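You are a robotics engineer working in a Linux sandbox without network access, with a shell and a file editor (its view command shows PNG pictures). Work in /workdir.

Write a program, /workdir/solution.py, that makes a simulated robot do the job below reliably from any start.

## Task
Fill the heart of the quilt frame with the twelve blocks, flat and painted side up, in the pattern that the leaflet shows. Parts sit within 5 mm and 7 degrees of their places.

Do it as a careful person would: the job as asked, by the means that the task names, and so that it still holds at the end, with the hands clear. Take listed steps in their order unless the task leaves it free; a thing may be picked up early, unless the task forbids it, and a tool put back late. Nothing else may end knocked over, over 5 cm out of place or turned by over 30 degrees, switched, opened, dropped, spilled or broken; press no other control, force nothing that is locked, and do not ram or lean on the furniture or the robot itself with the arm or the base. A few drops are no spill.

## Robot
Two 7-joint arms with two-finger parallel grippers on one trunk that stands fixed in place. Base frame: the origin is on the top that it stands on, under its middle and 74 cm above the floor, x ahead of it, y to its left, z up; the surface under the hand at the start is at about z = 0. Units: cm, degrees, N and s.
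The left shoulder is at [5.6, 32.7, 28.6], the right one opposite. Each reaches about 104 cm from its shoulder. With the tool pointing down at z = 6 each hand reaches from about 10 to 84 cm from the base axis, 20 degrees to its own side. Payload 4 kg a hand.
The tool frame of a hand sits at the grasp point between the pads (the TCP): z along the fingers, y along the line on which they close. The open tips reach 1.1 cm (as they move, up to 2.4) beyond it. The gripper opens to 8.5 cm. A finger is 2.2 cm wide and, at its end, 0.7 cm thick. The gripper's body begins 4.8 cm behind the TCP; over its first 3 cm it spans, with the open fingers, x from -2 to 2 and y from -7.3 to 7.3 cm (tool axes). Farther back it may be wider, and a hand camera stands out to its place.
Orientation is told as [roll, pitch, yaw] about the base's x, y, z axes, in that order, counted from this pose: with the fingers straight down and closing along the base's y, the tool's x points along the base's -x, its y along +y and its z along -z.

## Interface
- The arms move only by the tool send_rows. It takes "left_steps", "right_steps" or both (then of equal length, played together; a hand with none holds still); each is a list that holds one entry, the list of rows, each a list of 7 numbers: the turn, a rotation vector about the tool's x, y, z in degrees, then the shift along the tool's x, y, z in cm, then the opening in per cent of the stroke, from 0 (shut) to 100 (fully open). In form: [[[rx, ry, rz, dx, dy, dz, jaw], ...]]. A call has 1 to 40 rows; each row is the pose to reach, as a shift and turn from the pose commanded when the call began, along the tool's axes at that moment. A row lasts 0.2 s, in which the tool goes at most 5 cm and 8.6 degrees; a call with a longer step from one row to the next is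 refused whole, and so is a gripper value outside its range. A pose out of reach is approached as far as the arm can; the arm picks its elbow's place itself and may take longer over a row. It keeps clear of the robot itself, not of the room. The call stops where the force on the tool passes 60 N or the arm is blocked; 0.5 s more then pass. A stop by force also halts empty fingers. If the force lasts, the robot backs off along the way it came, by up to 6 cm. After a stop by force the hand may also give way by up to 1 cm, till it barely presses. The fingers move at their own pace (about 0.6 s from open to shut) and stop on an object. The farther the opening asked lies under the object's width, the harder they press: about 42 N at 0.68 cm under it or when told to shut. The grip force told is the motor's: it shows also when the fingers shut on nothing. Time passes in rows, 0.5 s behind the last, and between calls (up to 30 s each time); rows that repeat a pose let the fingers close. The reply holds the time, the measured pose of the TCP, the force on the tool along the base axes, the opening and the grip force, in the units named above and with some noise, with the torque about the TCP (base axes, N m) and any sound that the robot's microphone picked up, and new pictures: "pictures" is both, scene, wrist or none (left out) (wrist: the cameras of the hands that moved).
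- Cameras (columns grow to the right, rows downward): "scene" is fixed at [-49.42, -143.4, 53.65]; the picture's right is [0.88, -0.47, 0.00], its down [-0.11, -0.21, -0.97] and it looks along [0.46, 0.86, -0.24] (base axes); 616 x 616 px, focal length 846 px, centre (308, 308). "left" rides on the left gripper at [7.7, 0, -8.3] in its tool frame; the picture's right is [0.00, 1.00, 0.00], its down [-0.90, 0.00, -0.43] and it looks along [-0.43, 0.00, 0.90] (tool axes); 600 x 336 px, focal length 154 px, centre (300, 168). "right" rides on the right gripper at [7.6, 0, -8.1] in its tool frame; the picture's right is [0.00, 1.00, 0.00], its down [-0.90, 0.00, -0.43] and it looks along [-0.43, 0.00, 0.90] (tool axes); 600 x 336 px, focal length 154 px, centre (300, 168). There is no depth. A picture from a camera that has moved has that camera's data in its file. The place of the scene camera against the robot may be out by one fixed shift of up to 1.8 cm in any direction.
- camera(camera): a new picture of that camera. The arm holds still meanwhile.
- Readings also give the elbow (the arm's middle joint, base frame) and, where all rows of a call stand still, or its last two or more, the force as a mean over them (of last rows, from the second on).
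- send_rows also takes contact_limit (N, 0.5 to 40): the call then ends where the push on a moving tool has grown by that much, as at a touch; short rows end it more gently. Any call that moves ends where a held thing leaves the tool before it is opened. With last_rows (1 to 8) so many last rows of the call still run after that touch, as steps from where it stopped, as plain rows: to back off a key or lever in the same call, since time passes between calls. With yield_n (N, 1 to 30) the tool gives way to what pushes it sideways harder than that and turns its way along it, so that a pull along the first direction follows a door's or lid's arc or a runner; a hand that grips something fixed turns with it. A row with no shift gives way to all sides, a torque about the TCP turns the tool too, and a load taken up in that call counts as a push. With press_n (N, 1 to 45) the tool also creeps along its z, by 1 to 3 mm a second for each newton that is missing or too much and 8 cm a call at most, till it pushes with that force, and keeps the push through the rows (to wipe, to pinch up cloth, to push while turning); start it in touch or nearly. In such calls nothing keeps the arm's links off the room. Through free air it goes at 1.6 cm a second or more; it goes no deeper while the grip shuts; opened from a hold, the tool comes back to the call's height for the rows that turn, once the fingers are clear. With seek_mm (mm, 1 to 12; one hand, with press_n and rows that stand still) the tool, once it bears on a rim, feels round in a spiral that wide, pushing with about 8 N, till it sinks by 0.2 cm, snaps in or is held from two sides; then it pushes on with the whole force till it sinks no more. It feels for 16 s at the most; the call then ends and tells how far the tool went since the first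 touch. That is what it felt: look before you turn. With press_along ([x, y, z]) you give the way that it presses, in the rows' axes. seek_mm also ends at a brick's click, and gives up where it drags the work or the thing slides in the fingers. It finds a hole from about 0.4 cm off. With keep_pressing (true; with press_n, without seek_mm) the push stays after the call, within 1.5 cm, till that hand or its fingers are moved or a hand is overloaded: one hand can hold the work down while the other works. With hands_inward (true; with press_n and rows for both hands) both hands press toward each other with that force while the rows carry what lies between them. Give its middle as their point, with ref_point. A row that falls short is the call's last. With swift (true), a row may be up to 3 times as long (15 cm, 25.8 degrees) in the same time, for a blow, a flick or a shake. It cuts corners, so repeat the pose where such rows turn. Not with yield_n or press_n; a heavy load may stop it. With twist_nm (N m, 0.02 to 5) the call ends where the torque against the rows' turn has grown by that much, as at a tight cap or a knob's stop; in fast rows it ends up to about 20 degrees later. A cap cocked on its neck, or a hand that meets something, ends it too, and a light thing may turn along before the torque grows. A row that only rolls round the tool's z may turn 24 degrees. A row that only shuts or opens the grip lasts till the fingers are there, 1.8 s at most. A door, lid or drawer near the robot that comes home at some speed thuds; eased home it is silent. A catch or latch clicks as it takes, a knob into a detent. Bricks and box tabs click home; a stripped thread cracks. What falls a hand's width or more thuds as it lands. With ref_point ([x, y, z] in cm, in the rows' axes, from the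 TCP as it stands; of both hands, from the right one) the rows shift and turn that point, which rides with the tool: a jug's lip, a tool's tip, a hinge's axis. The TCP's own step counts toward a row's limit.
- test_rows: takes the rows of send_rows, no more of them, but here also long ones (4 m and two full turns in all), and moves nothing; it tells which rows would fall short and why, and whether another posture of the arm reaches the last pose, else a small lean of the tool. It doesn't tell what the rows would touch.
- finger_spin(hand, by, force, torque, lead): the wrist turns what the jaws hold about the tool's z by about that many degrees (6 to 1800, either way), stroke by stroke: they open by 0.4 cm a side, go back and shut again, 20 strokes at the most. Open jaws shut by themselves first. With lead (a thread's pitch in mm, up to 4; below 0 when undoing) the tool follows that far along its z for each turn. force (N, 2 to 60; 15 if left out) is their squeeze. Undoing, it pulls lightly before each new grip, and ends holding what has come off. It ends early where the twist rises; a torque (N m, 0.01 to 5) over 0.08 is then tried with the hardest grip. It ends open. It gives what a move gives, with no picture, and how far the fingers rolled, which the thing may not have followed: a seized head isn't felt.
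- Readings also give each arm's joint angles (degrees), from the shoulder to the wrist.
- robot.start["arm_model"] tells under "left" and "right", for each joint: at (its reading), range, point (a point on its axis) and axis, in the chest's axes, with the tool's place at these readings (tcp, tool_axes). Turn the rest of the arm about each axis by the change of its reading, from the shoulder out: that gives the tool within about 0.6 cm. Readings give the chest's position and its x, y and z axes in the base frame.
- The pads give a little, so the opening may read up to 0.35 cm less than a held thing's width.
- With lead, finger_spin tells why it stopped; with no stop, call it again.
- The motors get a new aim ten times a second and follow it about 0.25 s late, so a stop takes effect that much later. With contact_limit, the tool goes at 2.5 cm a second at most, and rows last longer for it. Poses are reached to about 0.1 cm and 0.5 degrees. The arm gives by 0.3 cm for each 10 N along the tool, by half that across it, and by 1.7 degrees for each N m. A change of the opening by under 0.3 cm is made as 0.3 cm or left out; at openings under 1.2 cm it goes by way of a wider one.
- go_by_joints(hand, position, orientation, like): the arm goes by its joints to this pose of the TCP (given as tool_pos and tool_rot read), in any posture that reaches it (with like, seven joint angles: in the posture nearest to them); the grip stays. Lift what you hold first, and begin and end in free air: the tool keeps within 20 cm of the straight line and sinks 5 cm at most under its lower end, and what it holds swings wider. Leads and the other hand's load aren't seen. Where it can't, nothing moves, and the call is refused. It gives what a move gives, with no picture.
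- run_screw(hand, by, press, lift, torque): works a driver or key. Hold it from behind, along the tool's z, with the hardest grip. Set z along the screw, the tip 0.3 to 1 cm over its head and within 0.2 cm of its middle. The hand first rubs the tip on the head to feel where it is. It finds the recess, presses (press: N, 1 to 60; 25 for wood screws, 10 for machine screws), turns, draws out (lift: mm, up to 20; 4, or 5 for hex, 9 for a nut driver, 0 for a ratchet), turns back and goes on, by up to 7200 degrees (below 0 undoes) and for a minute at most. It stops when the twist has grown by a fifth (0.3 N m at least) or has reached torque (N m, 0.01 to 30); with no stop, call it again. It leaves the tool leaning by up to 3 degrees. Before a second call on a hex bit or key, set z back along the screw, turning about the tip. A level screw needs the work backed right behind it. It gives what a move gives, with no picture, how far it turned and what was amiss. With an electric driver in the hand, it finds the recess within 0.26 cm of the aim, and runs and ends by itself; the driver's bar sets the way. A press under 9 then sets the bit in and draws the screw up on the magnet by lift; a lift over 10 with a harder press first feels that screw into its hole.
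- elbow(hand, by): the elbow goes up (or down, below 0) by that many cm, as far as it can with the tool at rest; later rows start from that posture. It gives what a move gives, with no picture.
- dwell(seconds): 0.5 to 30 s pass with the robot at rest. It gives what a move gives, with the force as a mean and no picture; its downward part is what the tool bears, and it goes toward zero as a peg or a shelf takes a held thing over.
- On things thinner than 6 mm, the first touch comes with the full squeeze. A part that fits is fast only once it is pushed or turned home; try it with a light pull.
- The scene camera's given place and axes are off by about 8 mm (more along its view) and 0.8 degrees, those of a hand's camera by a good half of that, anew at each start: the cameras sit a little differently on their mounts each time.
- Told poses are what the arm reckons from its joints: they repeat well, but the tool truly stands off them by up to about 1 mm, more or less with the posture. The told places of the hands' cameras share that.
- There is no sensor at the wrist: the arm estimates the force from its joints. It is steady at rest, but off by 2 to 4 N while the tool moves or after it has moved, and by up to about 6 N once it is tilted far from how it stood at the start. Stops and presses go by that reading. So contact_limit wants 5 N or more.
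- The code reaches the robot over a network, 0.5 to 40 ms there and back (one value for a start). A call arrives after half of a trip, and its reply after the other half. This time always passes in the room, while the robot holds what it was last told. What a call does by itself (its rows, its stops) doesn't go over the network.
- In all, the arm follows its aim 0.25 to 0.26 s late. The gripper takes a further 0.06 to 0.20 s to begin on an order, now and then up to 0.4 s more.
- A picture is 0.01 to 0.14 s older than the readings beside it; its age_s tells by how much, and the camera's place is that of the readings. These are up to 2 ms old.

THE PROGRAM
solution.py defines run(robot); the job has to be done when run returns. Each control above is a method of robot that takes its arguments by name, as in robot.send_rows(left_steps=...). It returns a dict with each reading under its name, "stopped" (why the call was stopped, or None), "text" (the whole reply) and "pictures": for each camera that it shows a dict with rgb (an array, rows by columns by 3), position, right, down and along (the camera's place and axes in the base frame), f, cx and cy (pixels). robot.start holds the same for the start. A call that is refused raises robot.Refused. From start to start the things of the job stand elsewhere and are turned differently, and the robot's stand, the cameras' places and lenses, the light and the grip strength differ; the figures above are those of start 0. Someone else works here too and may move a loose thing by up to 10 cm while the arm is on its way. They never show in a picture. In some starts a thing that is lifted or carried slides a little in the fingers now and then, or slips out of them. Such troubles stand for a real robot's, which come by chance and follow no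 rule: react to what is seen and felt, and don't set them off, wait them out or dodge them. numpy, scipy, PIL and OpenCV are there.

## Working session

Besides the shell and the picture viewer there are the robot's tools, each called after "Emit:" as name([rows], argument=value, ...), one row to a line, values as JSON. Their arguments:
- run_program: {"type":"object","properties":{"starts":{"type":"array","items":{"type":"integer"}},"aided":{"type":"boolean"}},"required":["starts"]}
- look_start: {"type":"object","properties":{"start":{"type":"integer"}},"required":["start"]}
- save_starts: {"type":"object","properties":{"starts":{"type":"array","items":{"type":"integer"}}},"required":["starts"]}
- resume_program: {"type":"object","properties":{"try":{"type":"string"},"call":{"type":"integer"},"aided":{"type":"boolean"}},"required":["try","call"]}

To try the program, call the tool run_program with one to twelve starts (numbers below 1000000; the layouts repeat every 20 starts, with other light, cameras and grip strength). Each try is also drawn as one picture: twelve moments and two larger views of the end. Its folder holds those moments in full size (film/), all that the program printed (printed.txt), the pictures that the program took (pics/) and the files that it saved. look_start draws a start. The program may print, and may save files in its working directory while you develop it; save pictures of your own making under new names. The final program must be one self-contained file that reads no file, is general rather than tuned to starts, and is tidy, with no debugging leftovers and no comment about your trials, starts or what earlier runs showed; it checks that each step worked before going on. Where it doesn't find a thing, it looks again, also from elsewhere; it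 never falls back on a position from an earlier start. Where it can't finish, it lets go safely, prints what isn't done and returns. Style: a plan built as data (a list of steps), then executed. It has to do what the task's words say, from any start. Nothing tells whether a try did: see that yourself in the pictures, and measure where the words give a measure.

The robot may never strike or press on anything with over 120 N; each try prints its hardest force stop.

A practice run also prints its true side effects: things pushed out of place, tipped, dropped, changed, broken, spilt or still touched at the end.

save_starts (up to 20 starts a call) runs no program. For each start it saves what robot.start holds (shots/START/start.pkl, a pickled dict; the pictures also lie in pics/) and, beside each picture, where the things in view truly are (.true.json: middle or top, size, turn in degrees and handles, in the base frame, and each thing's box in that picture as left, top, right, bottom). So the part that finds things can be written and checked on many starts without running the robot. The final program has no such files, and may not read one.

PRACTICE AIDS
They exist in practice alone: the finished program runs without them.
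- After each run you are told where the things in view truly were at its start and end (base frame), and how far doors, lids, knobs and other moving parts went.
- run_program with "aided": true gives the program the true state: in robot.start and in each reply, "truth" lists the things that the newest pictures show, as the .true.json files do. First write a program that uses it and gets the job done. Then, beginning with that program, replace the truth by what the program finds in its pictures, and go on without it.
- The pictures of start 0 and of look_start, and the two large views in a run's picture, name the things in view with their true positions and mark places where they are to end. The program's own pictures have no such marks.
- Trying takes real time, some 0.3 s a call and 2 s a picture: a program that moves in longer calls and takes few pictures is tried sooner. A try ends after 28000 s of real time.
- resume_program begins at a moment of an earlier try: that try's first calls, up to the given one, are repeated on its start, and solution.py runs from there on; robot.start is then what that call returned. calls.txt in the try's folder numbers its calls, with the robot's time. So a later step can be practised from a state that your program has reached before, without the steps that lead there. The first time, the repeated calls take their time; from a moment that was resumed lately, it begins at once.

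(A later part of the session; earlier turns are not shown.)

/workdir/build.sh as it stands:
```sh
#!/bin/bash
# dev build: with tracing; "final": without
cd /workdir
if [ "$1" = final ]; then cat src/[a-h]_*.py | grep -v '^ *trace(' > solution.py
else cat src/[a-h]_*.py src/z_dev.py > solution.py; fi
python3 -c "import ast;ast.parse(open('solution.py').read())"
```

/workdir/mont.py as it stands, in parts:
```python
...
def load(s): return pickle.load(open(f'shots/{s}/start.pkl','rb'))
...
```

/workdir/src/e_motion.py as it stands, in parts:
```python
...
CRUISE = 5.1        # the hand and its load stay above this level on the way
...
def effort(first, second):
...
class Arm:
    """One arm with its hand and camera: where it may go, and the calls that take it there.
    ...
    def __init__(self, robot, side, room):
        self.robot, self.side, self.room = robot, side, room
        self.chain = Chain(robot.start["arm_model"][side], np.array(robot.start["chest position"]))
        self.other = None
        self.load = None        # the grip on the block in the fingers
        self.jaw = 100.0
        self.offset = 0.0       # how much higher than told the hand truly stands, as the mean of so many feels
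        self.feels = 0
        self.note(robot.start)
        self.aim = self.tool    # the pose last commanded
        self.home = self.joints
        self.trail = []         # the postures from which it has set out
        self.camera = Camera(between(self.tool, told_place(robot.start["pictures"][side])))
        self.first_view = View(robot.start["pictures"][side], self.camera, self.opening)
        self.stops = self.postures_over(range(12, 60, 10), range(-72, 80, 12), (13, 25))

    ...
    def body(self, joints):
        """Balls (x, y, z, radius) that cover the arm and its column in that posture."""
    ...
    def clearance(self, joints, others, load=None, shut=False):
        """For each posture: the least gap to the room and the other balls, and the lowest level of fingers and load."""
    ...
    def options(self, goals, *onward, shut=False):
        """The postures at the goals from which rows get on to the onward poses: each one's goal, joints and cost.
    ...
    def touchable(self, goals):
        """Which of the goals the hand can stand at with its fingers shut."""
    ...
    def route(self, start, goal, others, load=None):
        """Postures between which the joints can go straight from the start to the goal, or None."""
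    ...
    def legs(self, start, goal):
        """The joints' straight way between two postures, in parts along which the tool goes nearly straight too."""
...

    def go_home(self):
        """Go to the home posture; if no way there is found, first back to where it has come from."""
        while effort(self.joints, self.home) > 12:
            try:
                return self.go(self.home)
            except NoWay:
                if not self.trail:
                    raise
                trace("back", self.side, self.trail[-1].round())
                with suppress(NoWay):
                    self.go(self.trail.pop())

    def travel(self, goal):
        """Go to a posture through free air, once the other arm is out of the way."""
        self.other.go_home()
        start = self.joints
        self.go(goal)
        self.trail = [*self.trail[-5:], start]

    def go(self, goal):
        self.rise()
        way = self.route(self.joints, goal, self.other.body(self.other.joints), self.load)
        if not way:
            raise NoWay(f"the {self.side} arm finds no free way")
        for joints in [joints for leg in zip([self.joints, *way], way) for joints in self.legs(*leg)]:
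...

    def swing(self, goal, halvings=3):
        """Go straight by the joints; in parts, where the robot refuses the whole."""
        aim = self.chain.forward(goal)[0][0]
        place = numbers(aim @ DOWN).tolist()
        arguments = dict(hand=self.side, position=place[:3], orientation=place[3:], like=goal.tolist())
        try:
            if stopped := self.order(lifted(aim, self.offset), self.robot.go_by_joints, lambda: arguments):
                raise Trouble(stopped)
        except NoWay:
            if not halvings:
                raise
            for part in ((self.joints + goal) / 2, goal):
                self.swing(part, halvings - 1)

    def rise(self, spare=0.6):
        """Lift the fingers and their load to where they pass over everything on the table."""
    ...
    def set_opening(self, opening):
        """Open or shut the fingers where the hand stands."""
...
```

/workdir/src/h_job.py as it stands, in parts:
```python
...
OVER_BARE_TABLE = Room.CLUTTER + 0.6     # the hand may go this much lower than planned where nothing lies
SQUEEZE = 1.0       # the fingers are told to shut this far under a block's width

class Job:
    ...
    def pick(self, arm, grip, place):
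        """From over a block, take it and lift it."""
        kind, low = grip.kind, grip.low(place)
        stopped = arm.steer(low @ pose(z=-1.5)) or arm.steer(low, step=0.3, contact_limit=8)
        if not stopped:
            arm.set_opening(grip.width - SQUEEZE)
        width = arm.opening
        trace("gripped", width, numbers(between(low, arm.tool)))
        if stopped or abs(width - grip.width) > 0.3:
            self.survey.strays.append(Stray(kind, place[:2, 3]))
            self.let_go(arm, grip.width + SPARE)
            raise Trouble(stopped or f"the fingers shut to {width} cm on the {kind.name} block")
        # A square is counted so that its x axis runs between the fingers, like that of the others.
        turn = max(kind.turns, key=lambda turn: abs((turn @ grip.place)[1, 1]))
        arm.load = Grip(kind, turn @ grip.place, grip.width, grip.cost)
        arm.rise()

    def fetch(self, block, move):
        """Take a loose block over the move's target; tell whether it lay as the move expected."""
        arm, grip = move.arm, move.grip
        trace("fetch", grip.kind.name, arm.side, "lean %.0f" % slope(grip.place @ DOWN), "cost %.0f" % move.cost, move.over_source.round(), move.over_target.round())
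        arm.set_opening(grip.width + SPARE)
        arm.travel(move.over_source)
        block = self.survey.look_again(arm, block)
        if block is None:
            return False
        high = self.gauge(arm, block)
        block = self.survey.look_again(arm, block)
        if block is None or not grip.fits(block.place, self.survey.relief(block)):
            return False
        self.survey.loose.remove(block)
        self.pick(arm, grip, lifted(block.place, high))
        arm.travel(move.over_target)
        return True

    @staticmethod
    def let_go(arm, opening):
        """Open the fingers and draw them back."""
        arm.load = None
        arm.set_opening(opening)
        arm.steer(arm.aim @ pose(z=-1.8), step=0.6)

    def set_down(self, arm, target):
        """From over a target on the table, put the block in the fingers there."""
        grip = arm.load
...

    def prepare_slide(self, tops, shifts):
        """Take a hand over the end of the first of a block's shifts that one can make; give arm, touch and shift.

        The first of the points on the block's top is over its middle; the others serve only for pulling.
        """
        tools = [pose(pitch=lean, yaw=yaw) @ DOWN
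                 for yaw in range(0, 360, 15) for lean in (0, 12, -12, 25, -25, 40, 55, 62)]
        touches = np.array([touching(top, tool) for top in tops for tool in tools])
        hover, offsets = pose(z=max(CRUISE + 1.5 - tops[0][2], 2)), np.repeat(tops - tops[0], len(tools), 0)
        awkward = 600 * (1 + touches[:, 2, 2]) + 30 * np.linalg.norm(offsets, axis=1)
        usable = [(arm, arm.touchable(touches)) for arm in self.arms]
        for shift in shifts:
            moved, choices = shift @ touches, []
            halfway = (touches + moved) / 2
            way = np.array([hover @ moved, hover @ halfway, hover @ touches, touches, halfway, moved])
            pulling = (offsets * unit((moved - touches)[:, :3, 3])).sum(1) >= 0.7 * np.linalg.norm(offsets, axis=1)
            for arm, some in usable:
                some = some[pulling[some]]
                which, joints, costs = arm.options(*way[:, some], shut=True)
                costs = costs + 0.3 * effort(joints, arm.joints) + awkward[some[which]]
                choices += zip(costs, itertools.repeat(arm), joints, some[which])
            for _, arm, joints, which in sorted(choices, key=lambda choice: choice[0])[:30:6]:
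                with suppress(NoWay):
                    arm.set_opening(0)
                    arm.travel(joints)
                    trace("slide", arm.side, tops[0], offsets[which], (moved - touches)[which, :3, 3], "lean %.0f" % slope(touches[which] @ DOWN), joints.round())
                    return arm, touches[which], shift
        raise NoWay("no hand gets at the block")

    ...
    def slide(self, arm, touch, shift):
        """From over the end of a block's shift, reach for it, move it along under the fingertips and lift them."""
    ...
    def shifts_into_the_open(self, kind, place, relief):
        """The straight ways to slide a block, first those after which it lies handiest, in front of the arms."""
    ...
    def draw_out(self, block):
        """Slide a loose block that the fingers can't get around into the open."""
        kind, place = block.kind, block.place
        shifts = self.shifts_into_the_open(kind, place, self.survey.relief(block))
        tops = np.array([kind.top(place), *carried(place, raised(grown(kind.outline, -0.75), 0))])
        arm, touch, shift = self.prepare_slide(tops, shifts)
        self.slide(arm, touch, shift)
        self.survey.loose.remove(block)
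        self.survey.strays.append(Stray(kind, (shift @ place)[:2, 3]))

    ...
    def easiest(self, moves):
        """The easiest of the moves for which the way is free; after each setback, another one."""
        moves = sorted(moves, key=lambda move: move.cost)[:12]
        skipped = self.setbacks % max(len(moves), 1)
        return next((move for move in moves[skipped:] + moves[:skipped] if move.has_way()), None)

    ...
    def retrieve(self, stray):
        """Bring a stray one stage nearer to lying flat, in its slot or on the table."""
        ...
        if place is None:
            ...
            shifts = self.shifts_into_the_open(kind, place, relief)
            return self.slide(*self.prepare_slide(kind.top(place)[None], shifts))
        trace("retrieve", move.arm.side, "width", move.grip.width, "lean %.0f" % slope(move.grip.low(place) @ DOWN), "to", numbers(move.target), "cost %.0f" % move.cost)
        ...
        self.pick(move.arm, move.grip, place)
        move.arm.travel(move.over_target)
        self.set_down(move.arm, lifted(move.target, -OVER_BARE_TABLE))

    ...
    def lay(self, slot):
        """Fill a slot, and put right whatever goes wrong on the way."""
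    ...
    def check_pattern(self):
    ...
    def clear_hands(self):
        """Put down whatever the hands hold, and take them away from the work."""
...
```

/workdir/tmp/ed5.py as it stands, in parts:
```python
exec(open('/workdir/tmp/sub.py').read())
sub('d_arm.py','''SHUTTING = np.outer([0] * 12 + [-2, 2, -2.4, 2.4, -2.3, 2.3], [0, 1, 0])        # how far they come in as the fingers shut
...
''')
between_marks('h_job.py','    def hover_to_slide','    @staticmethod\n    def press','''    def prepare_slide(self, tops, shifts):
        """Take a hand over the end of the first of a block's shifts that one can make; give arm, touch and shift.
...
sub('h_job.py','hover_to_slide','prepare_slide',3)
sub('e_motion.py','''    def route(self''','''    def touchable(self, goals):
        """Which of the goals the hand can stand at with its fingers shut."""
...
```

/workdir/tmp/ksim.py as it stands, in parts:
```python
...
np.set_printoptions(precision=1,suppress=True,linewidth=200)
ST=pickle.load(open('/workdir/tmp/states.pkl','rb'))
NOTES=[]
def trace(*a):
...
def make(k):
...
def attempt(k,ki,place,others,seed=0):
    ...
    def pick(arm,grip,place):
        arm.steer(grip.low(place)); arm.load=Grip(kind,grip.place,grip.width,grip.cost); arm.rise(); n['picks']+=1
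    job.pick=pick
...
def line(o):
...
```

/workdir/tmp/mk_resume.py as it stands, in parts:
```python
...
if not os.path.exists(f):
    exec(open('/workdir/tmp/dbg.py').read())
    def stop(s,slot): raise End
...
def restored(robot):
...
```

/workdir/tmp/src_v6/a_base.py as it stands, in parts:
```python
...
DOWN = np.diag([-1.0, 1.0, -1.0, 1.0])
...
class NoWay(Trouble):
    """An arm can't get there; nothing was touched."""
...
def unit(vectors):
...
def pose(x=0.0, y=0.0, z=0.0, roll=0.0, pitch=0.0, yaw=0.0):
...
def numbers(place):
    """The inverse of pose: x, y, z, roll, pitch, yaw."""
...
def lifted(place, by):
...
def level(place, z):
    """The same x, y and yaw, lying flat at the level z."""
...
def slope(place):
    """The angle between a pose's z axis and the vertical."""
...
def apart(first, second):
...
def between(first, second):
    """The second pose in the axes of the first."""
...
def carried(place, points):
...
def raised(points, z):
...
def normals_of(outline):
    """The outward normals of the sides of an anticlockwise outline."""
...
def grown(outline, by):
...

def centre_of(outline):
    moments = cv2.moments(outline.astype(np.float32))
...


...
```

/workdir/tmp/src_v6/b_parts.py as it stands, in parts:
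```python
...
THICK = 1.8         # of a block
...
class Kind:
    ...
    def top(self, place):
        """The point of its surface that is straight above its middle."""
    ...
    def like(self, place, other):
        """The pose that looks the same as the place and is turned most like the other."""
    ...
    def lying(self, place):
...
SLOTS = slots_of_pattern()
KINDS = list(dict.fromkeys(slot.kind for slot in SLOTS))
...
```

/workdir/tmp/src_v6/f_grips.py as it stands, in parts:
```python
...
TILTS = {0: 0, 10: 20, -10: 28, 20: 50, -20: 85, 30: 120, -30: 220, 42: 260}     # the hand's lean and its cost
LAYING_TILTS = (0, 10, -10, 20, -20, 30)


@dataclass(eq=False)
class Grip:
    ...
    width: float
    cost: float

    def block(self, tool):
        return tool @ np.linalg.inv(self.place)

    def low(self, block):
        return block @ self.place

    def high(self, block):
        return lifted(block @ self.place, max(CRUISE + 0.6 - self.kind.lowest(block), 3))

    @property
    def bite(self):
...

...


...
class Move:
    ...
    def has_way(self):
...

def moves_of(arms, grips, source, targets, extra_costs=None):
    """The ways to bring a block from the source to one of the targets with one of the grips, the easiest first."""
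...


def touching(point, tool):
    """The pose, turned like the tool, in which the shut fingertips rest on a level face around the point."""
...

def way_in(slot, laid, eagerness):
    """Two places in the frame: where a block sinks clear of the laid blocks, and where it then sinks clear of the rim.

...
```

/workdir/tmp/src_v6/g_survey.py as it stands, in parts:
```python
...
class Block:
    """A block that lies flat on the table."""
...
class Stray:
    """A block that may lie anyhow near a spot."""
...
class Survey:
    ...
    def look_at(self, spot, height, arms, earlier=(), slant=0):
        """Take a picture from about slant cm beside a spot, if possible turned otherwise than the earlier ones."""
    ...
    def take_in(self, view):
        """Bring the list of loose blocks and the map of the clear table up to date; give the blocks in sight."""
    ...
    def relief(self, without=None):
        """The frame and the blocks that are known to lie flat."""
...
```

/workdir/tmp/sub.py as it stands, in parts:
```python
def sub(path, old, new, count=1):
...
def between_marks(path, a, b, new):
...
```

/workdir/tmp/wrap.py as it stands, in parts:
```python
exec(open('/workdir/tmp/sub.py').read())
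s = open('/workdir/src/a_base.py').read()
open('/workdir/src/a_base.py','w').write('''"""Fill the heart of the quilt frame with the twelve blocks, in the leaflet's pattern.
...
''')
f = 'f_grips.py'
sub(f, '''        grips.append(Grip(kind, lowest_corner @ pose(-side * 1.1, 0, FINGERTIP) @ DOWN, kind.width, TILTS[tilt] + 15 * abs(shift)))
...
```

Emit:
resume_program(try="031_start91", call=145)

```text
start 91: the program ran to its end; ended at 498 s after 53 calls; force stops 0; side effects: none; picture: runs/033_start91/film.png
truly, at the start (base frame, cm): quilt frame middle [36.4, 4.6, 1.8], turned -89.0 degrees; pink long wedge block middle [39.0, -18.2, 0.9], turned 89.0 degrees; pink long wedge block middle [31.7, 25.6, 0.9], turned 157.0 degrees; teal wide slant block middle [45.4, 42.1, 0.9], turned -138.0 degrees; teal wide slant block middle [18.0, -6.9, 0.9], turned -164.0 degrees; red short wedge block middle [53.4, -24.7, 0.9], turned -92.0 degrees; red short wedge block middle [28.0, 39.9, 0.9], turned -85.0 degrees; pink slim slant block middle [31.8, -24.8, 0.9], turned 97.0 degrees; pink slim slant block middle [47.1, 29.2, 0.9], turned -142.0 degrees; red square block middle [19.2, 27.8, 0.9], turned 96.0 degrees; white square block middle [32.5, -38.4, 0.9], turned 139.0 degrees; white square block middle [16.9, 39.9, 0.9], turned -109.0 degrees; red square block middle [28.8, -18.0, 0.9], turned -96.0 degrees; leaflet middle [63.0, 5.8, 13.3], turned -90.0 degrees
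truly, at the end (base frame, cm): quilt frame middle [36.4, 4.6, 1.8], turned -89.0 degrees; pink long wedge block middle [34.1, 0.9, 3.5], turned -44.0 degrees; pink long wedge block middle [34.0, 8.2, 3.5], turned -134.0 degrees; red short wedge block middle [53.4, -24.7, 0.9], turned -92.0 degrees; red short wedge block middle [28.0, 39.9, 0.9], turned -85.0 degrees; pink slim slant block middle [31.8, -24.8, 0.9], turned 97.0 degrees; pink slim slant block middle [47.1, 29.2, 0.9], turned -142.0 degrees; red square block middle [19.2, 27.8, 0.9], turned 96.0 degrees; white square block middle [37.7, 2.4, 3.5], turned 136.0 degrees; white square block middle [37.5, 7.0, 3.5], turned 136.0 degrees; red square block middle [35.2, 4.6, 3.5], turned -44.0 degrees; white arrow shaft middle [35.8, -54.0, 1.2], turned 0.0 degrees; white arrow feather middle [40.0, -45.1, 0.5], turned 8.0 degrees; brown arrow head middle [28.9, -46.3, 0.5], turned -15.0 degrees; round sign middle [35.8, -71.5, 2.1], turned -90.0 degrees; leaflet middle [63.2, -71.5, 13.3], turned -90.0 degrees
cpu 5
```

```bash
cd /workdir; cut -c1-170 runs/033_start91/trace.txt | grep -v "laid \|frame "; cat tmp/o1.txt
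```

```text
[5] POSTURE OFF [ 4.13  0.85  2.27  0.15  1.02 -0.71 -2.  ]
[8] stray white square [16.9 39.9] None
[12] slide left [ 9.46 41.22  1.81] [0. 0. 0.] [13.52 -3.62  0.  ] lean 55 [-150.  -71. -114.  107.  -27.   90. -123.]
[15] STOPPED send_rows stopped in row 14 (left hand): the force on the tool changed by as much as was asked; the commanded pose now lies on the row's line, as far along a
[15] press -0.04
[18] slid [13.36 -3.55 -0.07]
[22] POSTURE OFF [ 3.94 -2.53  6.39  0.01 -4.49  1.56  5.71]
[23] stray white square [22.98 37.59] None
[23] fetch white square left lean 20 cost 152 [-149.  -33. -121.  134.  -23.   49. -128.] [-111.  -35. -154.  110.    9.   39. -100.]
[25] POSTURE OFF [ 3.27 -2.67  5.42  0.13 -3.72  1.71  4.91]
[26] block white square [ 23.03  37.94 174.98] off [ 0.03 -0.06 -0.13] agree 1.00 36 doubt [0.01 0.01 0.55]
[29] STOPPED send_rows stopped in row 13 (left hand): the force on the tool changed by as much as was asked; the commanded pose now lies on the row's line, as far along a
[29] press -0.04
[29] gauge left 0.04 lean 20 [22.84 37.96]
[32] block white square [ 23.04  37.96 175.14] off [-0.01 -0.01  0.16] agree 1.00 36 doubt [0.01 0.01 0.56]
[35] gripped 3.32 [ 0.07 -0.02 -0.   -0.18  0.   -0.06]
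[37] POSTURE OFF [ 3.62 -2.45  5.55 -0.18 -4.14  0.84  4.71]
[38] POSTURE OFF [ 3.73 -1.14  5.62 -0.07 -5.67 -0.28  5.29]
[39] load [-0.13 -0.    0.1   0.   -0.37  0.06] agree 1.00 27
[43] insert left white square bite 0.65 height 0.73 miss [ 0.03  0.01  0.    0.13 -0.02  0.04] None
[48] STOPPED send_rows stopped in row 13 (left hand): the force on the tool changed by as much as was asked; the commanded pose now lies on the row's line, as far along a
[48] press -0.05
[53] POSTURE OFF [ 7.23  1.45  3.77  0.15  1.92 -1.01 -4.3 ]
596 L19 red short wedge [ -3.5  33.2 -26.9] -> [-3.5 33.2]: no hand gets at the block slides 0 picks 0 setb 8 worst 8.5 short 0 cpu 140
277 L10 pink slim slant [ -1.5  41.7 116.8] -> [-1.5 41.7]: no hand gets at the block slides 0 picks 0 setb 8 worst 9.0 short 0 cpu 28
291 L10 pink slim slant [ -0.4  51.8 134.4] -> [-0.4 51.8]: no hand gets at the block slides 0 picks 0 setb 8 worst 9.0 short 0 cpu 417
272 L10 pink slim slant [ -2.6  44.2 134.6] -> [-2.6 44.2]: no hand gets at the block slides 0 picks 0 setb 8 worst 9.0 short 0 cpu 254
```

```bash
cd /workdir && export OMP_NUM_THREADS=1 OPENBLAS_NUM_THREADS=1; cat > tmp/tdrag.py <<'E'
def _run(robot):
    job = restored(robot); sv = job.survey; arm = job.arms[1]
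    for a in job.arms[::-1]: a.go_home()
    # clear the right side first
    for slot in SLOTS[:2]: job.lay(slot)
    home = {2: np.array([32.5, -34]), 7: np.array([34, -22])}
    for name, at in (("white square", (32, -34)), ("pink slim slant", (40, -20))):
        b = min((b for b in sv.loose if b.kind.name == name), key=lambda b: np.linalg.norm(b.place[:2, 3] - at)); kind = b.kind
        for inset, ang, lean in [(None, 0, 55), (0.75, 0, 55), (0.75, 40, 55), (0.75, 0, 25), (0.75, 40, 25), (0.5, 0, 40), (0.5, 40, 40), (0.75, -40, 40), (None, 90, 40), (0.75, 0, 62), (1.0, 40, 40)]:
            c = kind.top(b.place); tops = carried(b.place, raised(grown(kind.outline, -(inset or 0.75)), 0))
            if "slim" in name: tops = tops[np.linalg.norm(tops - c, axis=1) > 1.2]
            best = None
            rel = sv.relief(b)
            for t in tops:
              for sg in (1, -1):
                way = pose(yaw=ang * sg)[:3, :3] @ unit(t - c); shift = pose(*5 * way)
                free = (rel.level(carried(b.place, kind.skin) + np.linspace(0, 6, 6)[:, None, None] * way) == 0).all()
                head = np.degrees(np.arctan2(way[1], way[0]))
                touches = np.array([touching(t if inset else c, pose(pitch=lean, yaw=head + d) @ DOWN) for d in (0, 20, -20, 45, -45, 90, -90, 180)])
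                w, j, cost = arm.options(lifted(shift @ touches, 4.8), lifted(touches, 4.8), touches, shift @ touches, shut=True)
                for i in range(len(w)):
                    sc = cost[i] + 15 * w[i] + 12 * np.linalg.norm((c + 5 * way)[:2] - at) + 1000 * (not free)
                    if best is None or sc < best[0]: best = sc, j[i], touches[w[i]], shift, w[i]
            try:
                arm.set_opening(0); arm.travel(best[1]); job.slide(arm, best[2], best[3])
                spot = carried(best[3], c)[:2]
                s = [s for s in sv.take_in(sv.look_at(spot, 14, [arm])) if s.shape is kind and np.linalg.norm(s.place[:2, 3] - spot) < 9]
                if not s: print(name, inset, ang, lean, "LOST"); break
                new = kind.like(s[0].place, b.place); moved = kind.top(new) - c
                print(name, inset, ang, lean, "d", best[4], "moved %.1f off %.1f turn %.0f" % (moved @ best[3][:3, 3] / 5, np.linalg.norm(moved - best[3][:3, 3]), numbers(between(b.place, new))[5]))
                b = [x for x in sv.loose if x.kind is kind and apart(x.place, new) < 2.5][0]
            except Trouble as e: print(name, inset, ang, lean, e)
    job.clear_hands()
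E
python3 -B tmp/mk_resume.py 32 91 tmp/tdrag.py
```

```text
(no output)
```

Emit:
resume_program(try="032_start91", call=15)

```text
start 91: the program ran to its end; ended at 417 s after 146 calls; force stops 0; side effects: none; picture: runs/034_start91/film.png
truly, at the start (base frame, cm): quilt frame middle [36.4, 4.6, 1.8], turned -89.0 degrees; pink long wedge block middle [39.0, -18.2, 0.9], turned 89.0 degrees; pink long wedge block middle [31.7, 25.6, 0.9], turned 157.0 degrees; teal wide slant block middle [45.4, 42.1, 0.9], turned -138.0 degrees; teal wide slant block middle [18.0, -6.9, 0.9], turned -164.0 degrees; red short wedge block middle [53.4, -24.7, 0.9], turned -92.0 degrees; red short wedge block middle [28.0, 39.9, 0.9], turned -85.0 degrees; pink slim slant block middle [31.8, -24.8, 0.9], turned 97.0 degrees; pink slim slant block middle [47.1, 29.2, 0.9], turned -142.0 degrees; red square block middle [19.2, 27.8, 0.9], turned 96.0 degrees; white square block middle [32.5, -38.4, 0.9], turned 139.0 degrees; white square block middle [16.9, 39.9, 0.9], turned -109.0 degrees; red square block middle [28.8, -18.0, 0.9], turned -96.0 degrees; leaflet middle [63.0, 5.8, 13.3], turned -90.0 degrees
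truly, at the end (base frame, cm): quilt frame middle [36.4, 4.6, 1.8], turned -89.0 degrees; pink long wedge block middle [34.2, 1.0, 3.5], turned -44.0 degrees; pink long wedge block middle [34.0, 8.2, 3.5], turned -134.0 degrees; teal wide slant block middle [45.4, 42.1, 0.9], turned -138.0 degrees; teal wide slant block middle [18.0, -6.9, 0.9], turned -164.0 degrees; red short wedge block middle [53.4, -24.7, 0.9], turned -92.0 degrees; red short wedge block middle [28.0, 39.9, 0.9], turned -85.0 degrees; pink slim slant block middle [31.8, -24.8, 0.9], turned 97.0 degrees; pink slim slant block middle [47.1, 29.2, 0.9], turned -142.0 degrees; red square block middle [19.2, 27.8, 0.9], turned 96.0 degrees; white square block middle [33.9, -39.0, 0.9], turned 150.0 degrees; white square block middle [16.9, 39.9, 0.9], turned -109.0 degrees; red square block middle [28.8, -18.0, 0.9], turned -96.0 degrees; white arrow feather middle [40.0, -45.1, 0.5], turned 8.0 degrees; brown arrow head middle [28.9, -46.3, 0.5], turned -15.0 degrees; white arrow shaft middle [35.8, -54.0, 1.2], turned 0.0 degrees
white square None 0 55 d 0 moved 5.0 off 0.2 turn 1
white square 0.75 0 55 d 0 moved 5.0 off 0.2 turn -0
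white square 0.75 40 55 d 0 moved -0.0 off 5.0 turn 0
white square 0.75 0 25 d 2 moved 3.3 off 1.7 turn 3
white square 0.75 40 25 d 0 moved 0.6 off 4.4 turn 1
white square 0.5 0 40 d 0 moved -0.1 off 5.1 turn 4
white square 0.5 40 40 d 0 moved 0.3 off 4.7 turn 0
white square 0.75 -40 40 d 0 moved 0.1 off 4.9 turn 2
white square None 90 40 d 0 moved 4.9 off 0.1 turn -0
Traceback (most recent call last):
  File "solution.py", line 2113, in run
    try: _run(_Rec(robot))
         ~~~~^^^^^^^^^^^^^
  File "solution.py", line 2156, in _run
    arm.set_opening(0); arm.travel(best[1]); job.slide(arm, best[2], best[3])
                                   ~~~~^^^
TypeError: 'NoneType' object is not subscriptable

cpu 8
```

```bash
cd /workdir && cat tmp/o1.txt; cat > tmp/ed6.py <<'E'
exec(open('/workdir/tmp/sub.py').read())
sub('a_base.py','''def centre_of(outline):''','''def run_within(outline, points, ways):
    """How far each point can go its way before it leaves the convex outline."""
    normals = normals_of(outline)
    return (((outline - points[:, None]) * normals).sum(-1) / np.maximum(ways @ normals.T, 1e-6)).min(1)


def centre_of(outline):''')
between_marks('h_job.py','    def prepare_slide','            for _, arm, joints, which in sorted','''    def prepare_slide(self, kind, place, shifts):
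        """Take a hand over the end of the first of a block's shifts that one can make; give arm, touch and shift."""
        top, loose = kind.top(place), slope(place) < 2 and place[2, 3] < THICK + 0.3
        corners = carried(place, raised(grown(kind.outline, -0.75), 0))
        points = np.array([top, *corners, *(top + corners) / 2] if loose else [top])
        tools = [pose(pitch=lean, yaw=yaw) @ DOWN
                 for yaw in range(0, 360, 15) for lean in (0, 12, -12, 25, -25, 40, 55, 62)]
        touches = np.array([touching(point, tool) for point in points for tool in tools])
        hover, points = pose(z=max(CRUISE + 1.5 - top[2], 2)), np.repeat(points, len(tools), 0)
        awkward = 600 * (1 + touches[:, 2, 2]) + 30 * np.linalg.norm(points - top, axis=1)
        usable = [(arm, arm.touchable(touches)) for arm in self.arms]
        for shift in shifts:
            moved, choices = shift @ touches, []
            halfway = (touches + moved) / 2
            way = np.array([hover @ moved, hover @ halfway, hover @ touches, touches, halfway, moved])
            ahead = run_within(kind.lying(place), points[:, :2], unit(moved[:, :2, 3] - touches[:, :2, 3]))
            lack = np.maximum(LEAD - ahead, 0) if loose else np.zeros(len(points))
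            for arm, some in usable:
                some = some[lack[some] < 0.25]
                which, joints, costs = arm.options(*way[:, some], shut=True)
                costs = costs + 0.3 * effort(joints, arm.joints) + (awkward + 600 * lack)[some[which]]
                choices += zip(costs, itertools.repeat(arm), joints, some[which])
''')
sub('h_job.py','tops[0], offsets[which]','top, points[which] - top, "lead %.1f" % ahead[which]')
between_marks('h_job.py','        tops = np.array([kind.top(place), *carried','        self.slide(arm, touch, shift)','''        arm, touch, shift = self.prepare_slide(kind, place, shifts)
''')
sub('h_job.py','self.prepare_slide(kind.top(place)[None], ','self.prepare_slide(kind, place, ',2)
sub('h_job.py','''SQUEEZE = 1.0 ''','''LEAD = 1.35         # a block tips when it is slid with less of it ahead of the fingertips
SQUEEZE = 1.0 ''')
E
python3 tmp/ed6.py; sed -n '/def draw_out/,/# -------- laying/p' src/h_job.py
```

```text
596 L19 red short wedge [ -3.5  33.2 -26.9] -> [-3.5 33.2]: no hand gets at the block slides 0 picks 0 setb 8 worst 8.5 short 0 cpu 140
277 L10 pink slim slant [ -1.5  41.7 116.8] -> [-1.5 41.7]: no hand gets at the block slides 0 picks 0 setb 8 worst 9.0 short 0 cpu 28
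291 L10 pink slim slant [ -0.4  51.8 134.4] -> [-0.4 51.8]: no hand gets at the block slides 0 picks 0 setb 8 worst 9.0 short 0 cpu 417
272 L10 pink slim slant [ -2.6  44.2 134.6] -> [-2.6 44.2]: no hand gets at the block slides 0 picks 0 setb 8 worst 9.0 short 0 cpu 254
279 L10 pink long wedge [ -3.4  44.1 -19.9] -> [-3.4 44.1]: no hand gets at the block slides 0 picks 0 setb 8 worst 9.0 short 0 cpu 591
ok 155 of 160 slides [92 63  5] cpu 14.5482654179875
    def draw_out(self, block):
        """Slide a loose block that the fingers can't get around into the open."""
        kind, place = block.kind, block.place
        shifts = self.shifts_into_the_open(kind, place, self.survey.relief(block))
        arm, touch, shift = self.prepare_slide(kind, place, shifts)
        self.slide(arm, touch, shift)
        self.survey.loose.remove(block)
        self.survey.strays.append(Stray(kind, (shift @ place)[:2, 3]))

    # -------- laying
```

```bash
cd /workdir && export OMP_NUM_THREADS=1 OPENBLAS_NUM_THREADS=1; cat > tmp/k5.py <<'E'
__name__='x'
exec(open('/workdir/tmp/ksim.py').read())
cs={c[4]:c for c in pickle.load(open('/workdir/tmp/hard.pkl','rb'))}
for seed in map(int,sys.argv[1:]):
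    k,ki,place,others,_=cs[seed]; job,r=make(k); kind=KINDS[ki]
    job.survey.loose=[Block(KINDS[i],p) for i,p in others]
    print(seed,k,kind.name,numbers(place),job.room.corner)
    sh=job.shifts_into_the_open(kind,place,job.survey.relief()); print(len(sh),[s[:2,3].round().tolist() for s in sh[:8]])
    P=[(lean,yaw) for yaw in range(0,360,15) for lean in (0,12,-12,25,-25,40,55,62)]
    top=kind.top(place); corners=carried(place,raised(grown(kind.outline,-0.75),0)); pts=[top,*corners]
    t=np.array([touching(p,pose(pitch=l,yaw=y)@DOWN) for p in pts for l,y in P])
    for arm in job.arms:
        others_=arm.other.body(arm.other.home)
        w,j,c=arm.options(lifted(t,4.8),t,shut=True)
        print(arm.side,len(arm.touchable(t)),len(w))
        for i in np.argsort(c)[:40:8]:
            way=arm.route(arm.home,j[i],others_)
            print('   ',w[i]//len(P),P[w[i]%len(P)],j[i].round(),'cost %.0f'%c[i],'gap %.1f'%arm.clearance(j[i],others_)[0][0],way and len(way))
E
timeout 500 python3 -u -B tmp/k5.py 596 277 291 272 279
```

```text
596 19 red short wedge [ -3.5  33.2   1.8   0.    0.  -26.9] [69.8 54.6]
31 [[4.0, -14.0], [-0.0, -14.0], [2.0, -8.0], [1.0, -1.0], [1.0, -4.0], [1.0, -1.0], [0.0, -1.0], [-0.0, -8.0]]
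left 1 0
right 3 0
277 10 pink slim slant [ -1.5  41.7   1.8   0.    0.  116.8] [64.6 54.6]
65 [[12.0, 7.0], [14.0, 0.0], [14.0, 4.0], [8.0, 0.0], [8.0, 2.0], [7.0, 4.0], [6.0, 6.0], [4.0, 7.0]]
left 0 0
right 0 0
291 10 pink slim slant [ -0.4  51.8   1.8   0.    0.  134.4] [64.6 54.6]
46 [[14.0, -4.0], [14.0, 0.0], [12.0, -7.0], [8.0, -2.0], [10.0, -10.0], [8.0, 0.0], [7.0, -4.0], [6.0, -6.0]]
left 0 0
right 5 11
    1 (55, 240) [ 100.   67.  -16.   61.   92.   46. -109.] cost 103 gap 0.9 None
    1 (55, 240) [ 83.  86. -75.  60. 135.  77. -94.] cost 121 gap 0.9 None
272 10 pink slim slant [ -2.6  44.2   1.8   0.    0.  134.6] [64.6 54.6]
71 [[14.0, 4.0], [14.0, 0.0], [14.0, -4.0], [12.0, 7.0], [8.0, 0.0], [8.0, 2.0], [8.0, -2.0], [7.0, 4.0]]
left 0 0
right 5 14
    3 (40, 255) [ 96.  58. -18.  70.  70.  33. -80.] cost 117 gap 0.7 None
    3 (40, 255) [-106.  -80.  102.   72.  116.   71.  -79.] cost 135 gap 0.7 None
279 10 pink long wedge [ -3.4  44.1   1.8   0.    0.  -19.9] [64.6 54.6]
44 [[14.0, 0.0], [14.0, -4.0], [8.0, 0.0], [8.0, -2.0], [4.0, 0.0], [4.0, 1.0], [4.0, -1.0], [3.0, 2.0]]
left 0 0
right 12 71
    1 (40, 270) [ 95.  57. -18.  73.  67.  23. -66.] cost 31 gap 2.2 None
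    4 (40, 255) [-91. -62. 146.  68.  82.  42. -82.] cost 50 gap 1.8 None
    4 (40, 255) [-101.  -73.  116.   68.  106.   61.  -81.] cost 60 gap 1.8 None
    1 (55, 270) [ -97.  -62.  145.   89.  135.   38. -122.] cost 85 gap 2.7 None
    1 (55, 270) [-111.  -84.  104.   90.  141.   63.  -89.] cost 98 gap 2.7 None
```

```bash
cd /workdir && export OMP_NUM_THREADS=1 OPENBLAS_NUM_THREADS=1; sed -i 's/^NOTES=\[\]/NOTES=[]; SETBACKS=2/' tmp/ksim.py; (CASES=hard.pkl nohup python3 -u -B tmp/ksim.py new2 100 360 > tmp/o1.txt 2>&1 &); cat > tmp/t97.py <<'E'
def _run(robot):
    job = restored(robot); sv = job.survey
    sv.laid = {s: s.place for s in SLOTS[:10]}
    sv.loose = [b for b in sv.loose if "slim" in b.kind.name and b.place[1, 3] < 30]
    sv.strays = [Stray(KINDS[8], np.array([0, 49.]))]
    job.lay(SLOTS[10]); job.lay(SLOTS[11]); job.check_pattern(); job.clear_hands()
E
python3 -B - <<'E'
exec(open('/workdir/tmp/dbg.py').read())
print([(s.name,KINDS.index(s.kind)) for s in SLOTS])
st=pickle.load(open('/workdir/tmp/states.pkl','rb'))
print([(i,p[:2,3].round()) for i,p in st[17]['loose'] if i>6])
print([(KINDS[i].name,p[:2,3].round()) for i,p in st[10]['loose']])
E
sed -n 376,392p runs/031_start97/calls.txt | tr '\n' ' '
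```

```text
[('right pink long wedge', 0), ('left pink long wedge', 0), ('middle red square', 1), ('right white square', 2), ('left white square', 2), ('middle red square', 1), ('right teal wide slant', 3), ('left teal wide slant', 4), ('right red short wedge', 5), ('left red short wedge', 6), ('right pink slim slant', 7), ('left pink slim slant', 8)]
[(8, array([13., 12.])), (7, array([ 8., 43.]))]
[('pink slim slant', array([ 5., 49.])), ('pink slim slant', array([27., 43.])), ('red short wedge', array([-0., 23.])), ('pink slim slant', array([ 14., -16.])), ('teal wide slant', array([13., -7.])), ('pink long wedge', array([ 36., -32.])), ('red square', array([ 46., -20.])), ('red short wedge', array([ 29., -16.])), ('white square', array([  7., -22.])), ('pink long wedge', array([ 2., 50.])), ('red square', array([21., 27.])), ('teal wide slant', array([36., 47.])), ('white square', array([30., 35.]))]
376 864.3 s go_by_joints 377 869.3 s go_by_joints 378 874.2 s go_by_joints 379 878.0 s go_by_joints 380 881.8 s go_by_joints 381 881.8 s camera 382 888.5 s go_by_joints 383 892.4 s go_by_joints 384 895.4 s go_by_joints 385 898.1 s go_by_joints 386 898.8 s go_by_joints 387 906.0 s go_by_joints 388 906.1 s camera 389 938.4 s go_by_joints 390 948.8 s go_by_joints 391 953.5 s go_by_joints 392 955.6 s send_rows 
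```

```bash
cd /workdir && export OMP_NUM_THREADS=1 OPENBLAS_NUM_THREADS=1; sed -i 's/KINDS\[8\]/KINDS[7]/' tmp/t97.py && python3 -B tmp/mk_resume.py 32 97 tmp/t97.py
```

```text
(no output)
```

Emit:
resume_program(try="031_start97", call=363)

```text
start 97: the program ran to its end; ended at 1186 s after 130 calls; force stops 0; side effects: none; picture: runs/035_start97/film.png
truly, at the start (base frame, cm): quilt frame middle [33.1, 20.3, 1.8], turned -81.0 degrees; pink long wedge block middle [33.3, -8.8, 0.9], turned -177.0 degrees; pink long wedge block middle [34.9, 59.1, 0.9], turned -150.0 degrees; teal wide slant block middle [40.3, 43.9, 0.9], turned -77.0 degrees; teal wide slant block middle [42.4, -18.9, 0.9], turned 145.0 degrees; red short wedge block middle [20.7, -20.4, 0.9], turned 108.0 degrees; red short wedge block middle [26.0, 48.4, 0.9], turned -98.0 degrees; pink slim slant block middle [13.5, 12.2, 0.9], turned 117.0 degrees; red square block middle [58.6, 49.9, 0.9], turned 57.0 degrees; white square block middle [48.4, -6.1, 0.9], turned 79.0 degrees; white square block middle [16.5, 41.5, 0.9], turned -133.0 degrees; red square block middle [29.4, -20.0, 0.9], turned 23.0 degrees; leaflet middle [58.2, 20.5, 13.3], turned -90.0 degrees
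truly, at the end (base frame, cm): quilt frame middle [33.1, 20.3, 1.8], turned -81.0 degrees; pink long wedge block middle [31.2, 16.4, 3.5], turned -36.0 degrees; pink long wedge block middle [30.1, 23.5, 3.5], turned -126.0 degrees; teal wide slant block middle [35.8, 25.5, 3.5], turned -36.0 degrees; teal wide slant block middle [37.3, 16.2, 3.5], turned -126.0 degrees; red short wedge block middle [36.4, 29.2, 3.5], turned -36.0 degrees; red short wedge block middle [39.1, 12.9, 3.5], turned -126.0 degrees; pink slim slant block middle [39.6, 24.9, 3.5], turned 98.0 degrees; pink slim slant block middle [40.6, 18.0, 3.5], turned 99.0 degrees; red square block middle [31.9, 20.1, 3.5], turned -36.0 degrees; white square block middle [34.5, 18.2, 3.5], turned 144.0 degrees; white square block middle [33.8, 22.9, 3.5], turned -126.0 degrees; red square block middle [36.5, 20.9, 3.5], turned 54.0 degrees; leaflet middle [58.2, -56.5, 13.3], turned -90.0 degrees; round sign middle [30.8, -56.5, 2.1], turned -90.0 degrees; leaflet middle [58.2, 20.5, 13.3], turned -90.0 degrees
Setback: no hand gets over that spot.
cpu 72
```

```bash
cd /workdir && cut -c1-170 runs/035_start97/trace.txt | grep -v "laid \|frame \|STOPPED\|gauge\|gripped\|load "; cat tmp/o1.txt
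```

```text
[13] POSTURE OFF [ 3.38 -2.4   5.57  0.08 -4.12 -1.08  4.91]
[24] stray pink slim slant [ 0. 49.] None
[26] slide left [-0.33 48.5   1.8 ] [ 0.58 -0.75 -0.  ] lead 2.6 [14.  0.  0.] lean 40 [ -13.   44.   45.  124.  -13.   61. -141.]
[29] press -0.01
[32] slid [14.05  0.01 -0.26]
[37] stray pink slim slant [13.67 48.5 ] None
[39] slide left [ 5.47 49.18  1.81] [0. 0. 0.] lead 2.5 [13.52  3.62  0.  ] lean 40 [   5.   64.   73.  114.  -29.   74. -110.]
[42] press -0.03
[45] slid [13.52  3.62 -0.3 ]
[50] POSTURE OFF [ 4.53 -0.12  5.43  0.15 -1.87  0.07  2.38]
[51] stray pink slim slant [18.99 52.81] None
[51] fetch pink slim slant left lean 30 cost 324 [  -4.   29.   31.  137.   15.   38. -141.] [  13.   29.    0.  130.   49.   40. -146.]
[54] block pink slim slant [ 16.07  50.92 161.92] off [0.   0.   0.08] agree 0.93 44 doubt [0.02 0.01 0.27]
[57] press -0.01
[60] block pink slim slant [ 16.07  50.94 161.84] off [ 0.01 -0.02 -0.08] agree 0.93 44 doubt [0.02 0.01 0.27]
[66] set down pink slim slant [36.8  41.64  1.82 -0.09 -0.2  89.85]
[69] fetch pink slim slant left lean 0 cost 59 [-16.  23.  -0. 127.  -0.  30. -74.] [  2.  31. -29. 116.  24.  38.  34.]
[72] block pink slim slant [36.77 41.59 89.77] off [-0.06  0.03 -0.08] agree 0.93 43 doubt [0.02 0.01 0.26]
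[75] press -0.00
[78] block pink slim slant [36.78 41.58 89.92] off [-0.   -0.01  0.15] agree 0.93 43 doubt [0.02 0.01 0.26]
[89] insert right pink slim slant bite 0.58 height 0.66 miss [-0.02 -0.02 -0.03  0.01  0.21 -0.17] None
[94] press -0.02
[97] fetch pink slim slant right lean 0 cost 70 [ 80.  35.  -0. 102.   0.  43.  37.] [60. 61. -0. 45.  0. 74. 39.]
[102] block pink slim slant [ 13.67  12.2  117.35] off [-0.03 -0.22  0.19] agree 0.98 43 doubt [0.02 0.01 0.28]
[105] press -0.00
[108] block pink slim slant [ 13.65  12.2  117.51] off [0.01 0.01 0.17] agree 0.95 43 doubt [0.02 0.01 0.29]
[118] insert left pink slim slant bite 0.60 height 0.68 miss [-0.01  0.03 -0.03 -0.23 -0.07 -0.06] None
[123] press -0.12
272 L10 pink slim slant [ -2.6  44.2 134.6] -> [-2.6 44.2]: no hand gets at the block slides 0 picks 0 setb 3 worst 9.0 short 0 cpu 59
268 L10 pink long wedge [ 3.2 42.6 12.2] -> [48.  41.2]: ok slides 1 picks 2 setb 0 worst -1.0 short 0 cpu 20
279 L10 pink long wedge [ -3.4  44.1 -19.9] -> [-3.4 44.1]: no hand gets at the block slides 0 picks 0 setb 3 worst 9.0 short 0 cpu 819
90 L2 pink slim slant [60.9 33.8 14.4] -> [60.2 36.5]: ok slides 1 picks 1 setb 0 worst -0.8 short 0 cpu 11
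267 L10 pink long wedge [ 1.7 42.  -5.9] -> [ 20.8 -28.4]: ok slides 1 picks 2 setb 0 worst -1.0 short 0 cpu 12
476 L16 teal wide slant [ 63.2  33.3 153.4] -> [63.2 33.3]: there is no free spot for the teal wide slant block slides 0 picks 1 setb 3 worst 0.6 short 0 cpu 42
313 L10 pink slim slant [  2.7  40.7 122.2] -> [ 2.7 40.7]: no hand gets at the block slides 0 picks 0 setb 3 worst 9.0 short 0 cpu 13
```

```bash
cd /workdir && export OMP_NUM_THREADS=1 OPENBLAS_NUM_THREADS=1; cat > tmp/k6.py <<'E'
__name__='x'
exec(open('/workdir/tmp/ksim.py').read())
cs={c[4]:c for c in pickle.load(open('/workdir/tmp/hard.pkl','rb'))}
ECHO=1
if os.environ.get('R'):
    _r=Arm.route
    def route(s,a,b,o,load=None):
        w=_r(s,a,b,o,load); g,l=s.clearance(np.array([a,b]),o,load)
        print('  route',s.side,a.round(),b.round(),bool(load),g,l,w and len(w)); return w
    Arm.route=route
for seed in map(int,sys.argv[1:]): print(line(attempt(*cs[seed])))
E
R=1 timeout 300 python3 -u -B tmp/k6.py 476 | cut -c1-200 | head -24; cat tmp/o1.txt | tail -n +8
```

```text
  route left [-81. -21. -34. 124. -12.  74. 110.] [-155.  -53. -119.  106.  -90.   61.  106.] False [2.1 0.6] [25.6  6.9] 3
  route left [-155.  -53. -119.  106.  -90.   61.  106.] [-128.  -54. -142.   78.  -21.   86. -155.] True [0.6 6.8] [5.7 5.7] None
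  route left [-81. -21. -34. 124. -12.  74. 110.] [-155.  -53. -119.  106.  -90.   61.  106.] False [2.1 0.6] [25.6  6.9] 3
  route left [-155.  -53. -119.  106.  -90.   61.  106.] [-109.  -46. -136.  103.  -81.   52.  108.] True [0.6 7.7] [5.7 5.7] 3
fetch teal wide slant left lean 30 cost 390 [-155.  -53. -119.  106.  -90.   61.  106.] [-109.  -46. -136.  103.  -81.   52.  108.]
  route left [-81. -21. -34. 124. -12.  74. 110.] [-155.  -53. -119.  106.  -90.   61.  106.] False [2.1 0.6] [25.6  6.9] 3
  route left [-156.  -52. -120.  106.  -90.   61.  106.] [-109.  -46. -136.  103.  -81.   52.  108.] True [0.6 7.7] [5.7 5.7] None
Setback: the left arm finds no free way.
  route left [-156.  -52. -120.  106.  -90.   61.  106.] [-81. -21. -34. 124. -12.  74. 110.] True [0.6 2.1] [ 5.7 22. ] None
back left [-81. -21. -34. 124. -12.  74. 110.]
  route left [-156.  -52. -120.  106.  -90.   61.  106.] [-81. -21. -34. 124. -12.  74. 110.] True [0.6 2.1] [ 5.7 22. ] None
  route left [-156.  -52. -120.  106.  -90.   61.  106.] [-81. -21. -34. 124. -12.  74. 110.] True [0.6 2.1] [ 5.7 22. ] None
  route left [-156.  -52. -120.  106.  -90.   61.  106.] [-121.  -40. -156.  103.  -70.   39.  104.] True [0.6 8.2] [5.7 6.2] None
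  route left [-156.  -52. -120.  106.  -90.   61.  106.] [-100.  -53. -120.  102.  -88.   65.  108.] True [0.6 8.2] [5.7 6.2] None
  route left [-156.  -52. -120.  106.  -90.   61.  106.] [-110.  -67. -111.   77.  -83.   98.  135.] True [0.6 8.2] [5.7 6.2] None
  route left [-156.  -52. -120.  106.  -90.   61.  106.] [-120.  -49. -115.  117.  -24.   64. -116.] True [0.6 8.2] [5.7 6.2] None
  route left [-156.  -52. -120.  106.  -90.   61.  106.] [ -87.  -49. -140.   90.   -2.   35.  -66.] True [0.6 6.7] [5.7 6.2] None
  route left [-156.  -52. -120.  106.  -90.   61.  106.] [-119.  -72.  -94.  101.  -43.   87.  -99.] True [0.6 8.2] [5.7 6.2] None
  route left [-156.  -52. -120.  106.  -90.   61.  106.] [-135.  -72.  -95.   97.  -49.  103. -128.] True [0.6 8.2] [5.7 6.2] None
  route left [-156.  -52. -120.  106.  -90.   61.  106.] [-154.  -49. -114.  120.  -44.   81. -156.] True [0.6 2.2] [5.7 6.2] None
  route left [-156.  -52. -120.  106.  -90.   61.  106.] [-111.  -48. -138.   99.  -76.   69.   95.] True [0.6 6.8] [5.7 6.2] None
  route left [-156.  -52. -120.  106.  -90.   61.  106.] [-157.  -40. -155.  109.   -7.   69. -124.] True [0.6 6.8] [5.7 6.2] None
  route left [-156.  -52. -120.  106.  -90.   61.  106.] [ -91.  -42. -133.  119. -105.   40.   75.] True [0.6 6.8] [5.7 6.2] None
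  route left [-156.  -52. -120.  106.  -90.   61.  106.] [-113.  -65. -129.   64.  -67.  101.  112.] True [0.6 6.8] [5.7 6.2] None
```

```bash
cd /workdir && cat > tmp/ed7.py <<'E'
exec(open('/workdir/tmp/sub.py').read())
sub('e_motion.py','''        self.trail = []         # the postures from which it has set out
''','''        self.trail = []         # the postures that it has come through since it last took a block
''')
between_marks('e_motion.py','    def go_home','    def swing','''    def go_home(self):
        """Go to the home posture; as long as no way there is found, go back the way it came."""
        while effort(self.joints, self.home) > 12 and not self.go(self.home):
            if not self.trail:
                raise NoWay(f"the {self.side} arm finds no way back")
            trace("back", self.side, self.trail[-1].round())
            self.swing(self.trail.pop())

    def travel(self, goal, known=None):
        """Go to a posture through free air, once the other arm is out of the way."""
        self.other.go_home()
        if not self.go(goal, known):
            raise NoWay(f"the {self.side} arm finds no free way")

    def go(self, goal, known=None):
        """Go to a posture by a way found now, else by the known one; tell whether there was a way."""
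        self.rise()
        way = self.route(self.joints, goal, self.other.body(self.other.joints), self.load) or known or []
        for joints in [joints for leg in zip([self.joints, *way], way) for joints in self.legs(*leg)]:
            self.trail.append(self.joints)
            self.swing(joints)
        return bool(way)

''')
between_marks('f_grips.py','    cost: float\n\n    def has_way','def moves_of','''    cost: float

    @cached_property
    def way(self):
        """The postures through which the block is carried; None if there is no free way to it, or on with it."""
        arm, others = self.arm, self.arm.other.body(self.arm.other.home)
        onward = (arm.route(arm.joints, self.over_source, others)
                  and arm.route(self.over_source, self.over_target, others, self.grip))
        return onward and [self.over_source, *onward]


''')
sub('h_job.py','if move.has_way())','if move.way)')
sub('h_job.py','        arm.travel(move.over_target)\n','        arm.travel(move.over_target, move.way)\n')
sub('h_job.py','move.arm.travel(move.over_target)\n','move.arm.travel(move.over_target, move.way)\n')
sub('h_job.py','arm.load = Grip(kind, turn @ grip.place, grip.width, grip.cost)','arm.load, arm.trail = Grip(kind, turn @ grip.place, grip.width, grip.cost), []')
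sub('h_job.py','''LEAD = 1.35         # a block tips when it is slid with less of it ahead of the fingertips
''','')
sub('f_grips.py','''LAYING_TILTS = (0, 10, -10, 20, -20, 30)
''','''LAYING_TILTS = (0, 10, -10, 20, -20, 30)
LEAD = 1.35         # fingertips that slide a block need this much of it ahead of them
''')
sub('f_grips.py','''def way_in(''','''def slides_of(arms, kind, place, shifts):
    """Ways to slide a block under the fingertips, in the shifts' order: arm, posture over the end, touch and shift."""
    top, loose = kind.top(place), slope(place) < 2 and place[2, 3] < THICK + 0.3
    corners = carried(place, raised(grown(kind.outline, -0.75), 0))
    points = np.array([top, *corners, *(top + corners) / 2] if loose else [top])
    tools = [pose(pitch=lean, yaw=yaw) @ DOWN
             for yaw in range(0, 360, 15) for lean in (0, 12, -12, 25, -25, 40, 55, 62)]
    touches = np.array([touching(point, tool) for point in points for tool in tools])
    hover, points = pose(z=max(CRUISE + 1.5 - top[2], 2)), np.repeat(points, len(tools), 0)
    awkward = 600 * (1 + touches[:, 2, 2]) + 30 * np.linalg.norm(points - top, axis=1)
    usable = [(arm, arm.touchable(touches)) for arm in arms]
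    for shift in shifts:
        moved, choices = shift @ touches, []
        halfway = (touches + moved) / 2
        way = np.array([hover @ moved, hover @ halfway, hover @ touches, touches, halfway, moved])
        ahead = run_within(kind.lying(place), points[:, :2], unit(moved[:, :2, 3] - touches[:, :2, 3]))
        lack = np.maximum(LEAD - ahead, 0) if loose else np.zeros(len(points))
        for arm, some in usable:
            some = some[lack[some] < 0.25]
            which, joints, costs = arm.options(*way[:, some], shut=True)
            costs = costs + 0.3 * effort(joints, arm.joints) + (awkward + 600 * lack)[some[which]]
            choices += zip(costs, itertools.repeat(arm), joints, some[which])
        for _, arm, joints, which in sorted(choices, key=lambda choice: choice[0])[:30:8]:
            trace("slide", arm.side, top, points[which] - top, "lead %.1f" % ahead[which], (moved - touches)[which, :3, 3], "lean %.0f" % slope(touches[which] @ DOWN), joints.round())
            yield arm, joints, touches[which], shift


def way_in(''')
between_marks('h_job.py','    def prepare_slide','    @staticmethod\n    def press','''    def prepare_slide(self, kind, place, shifts):
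        """Take a hand over the end of the first of a block's shifts that one can make; give arm, touch and shift."""
        for arm, joints, touch, shift in itertools.islice(slides_of(self.arms, kind, place, shifts), 60):
            with suppress(NoWay):
                arm.set_opening(0)
                arm.travel(joints)
                return arm, touch, shift
        raise NoWay("no hand gets at the block")

''')
E
python3 tmp/ed7.py; sed -i 's/arm.steer(grip.low(place)); arm.load=Grip/arm.steer(grip.low(place)); arm.trail=[]; arm.load=Grip/' tmp/ksim.py; grep -n "\.go(\|has_way" src/*.py; export OMP_NUM_THREADS=1 OPENBLAS_NUM_THREADS=1; timeout 300 python3 -u -B tmp/k6.py 476 | cut -c1-200 | head -24; cat tmp/o1.txt | tail -n +8
```

```text
src/e_motion.py:286:        while effort(self.joints, self.home) > 12 and not self.go(self.home):
src/e_motion.py:295:        if not self.go(goal, known):
fetch teal wide slant left lean 30 cost 390 [-155.  -53. -119.  106.  -90.   61.  106.] [-109.  -46. -136.  103.  -81.   52.  108.]
set down teal wide slant [ 37.2 -16.    1.7   0.    0.   90. ]
fetch teal wide slant right lean 0 cost 56 [ 28.  26.  -0. 121.   0.  33.  62.] [52. 45. -0. 81.  0. 54. 91.]
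476 L16 teal wide slant [ 63.2  33.3 153.4] -> [ 37.2 -16. ]: ok slides 0 picks 2 setb 0 worst 0.6 short 0 cpu 12
```

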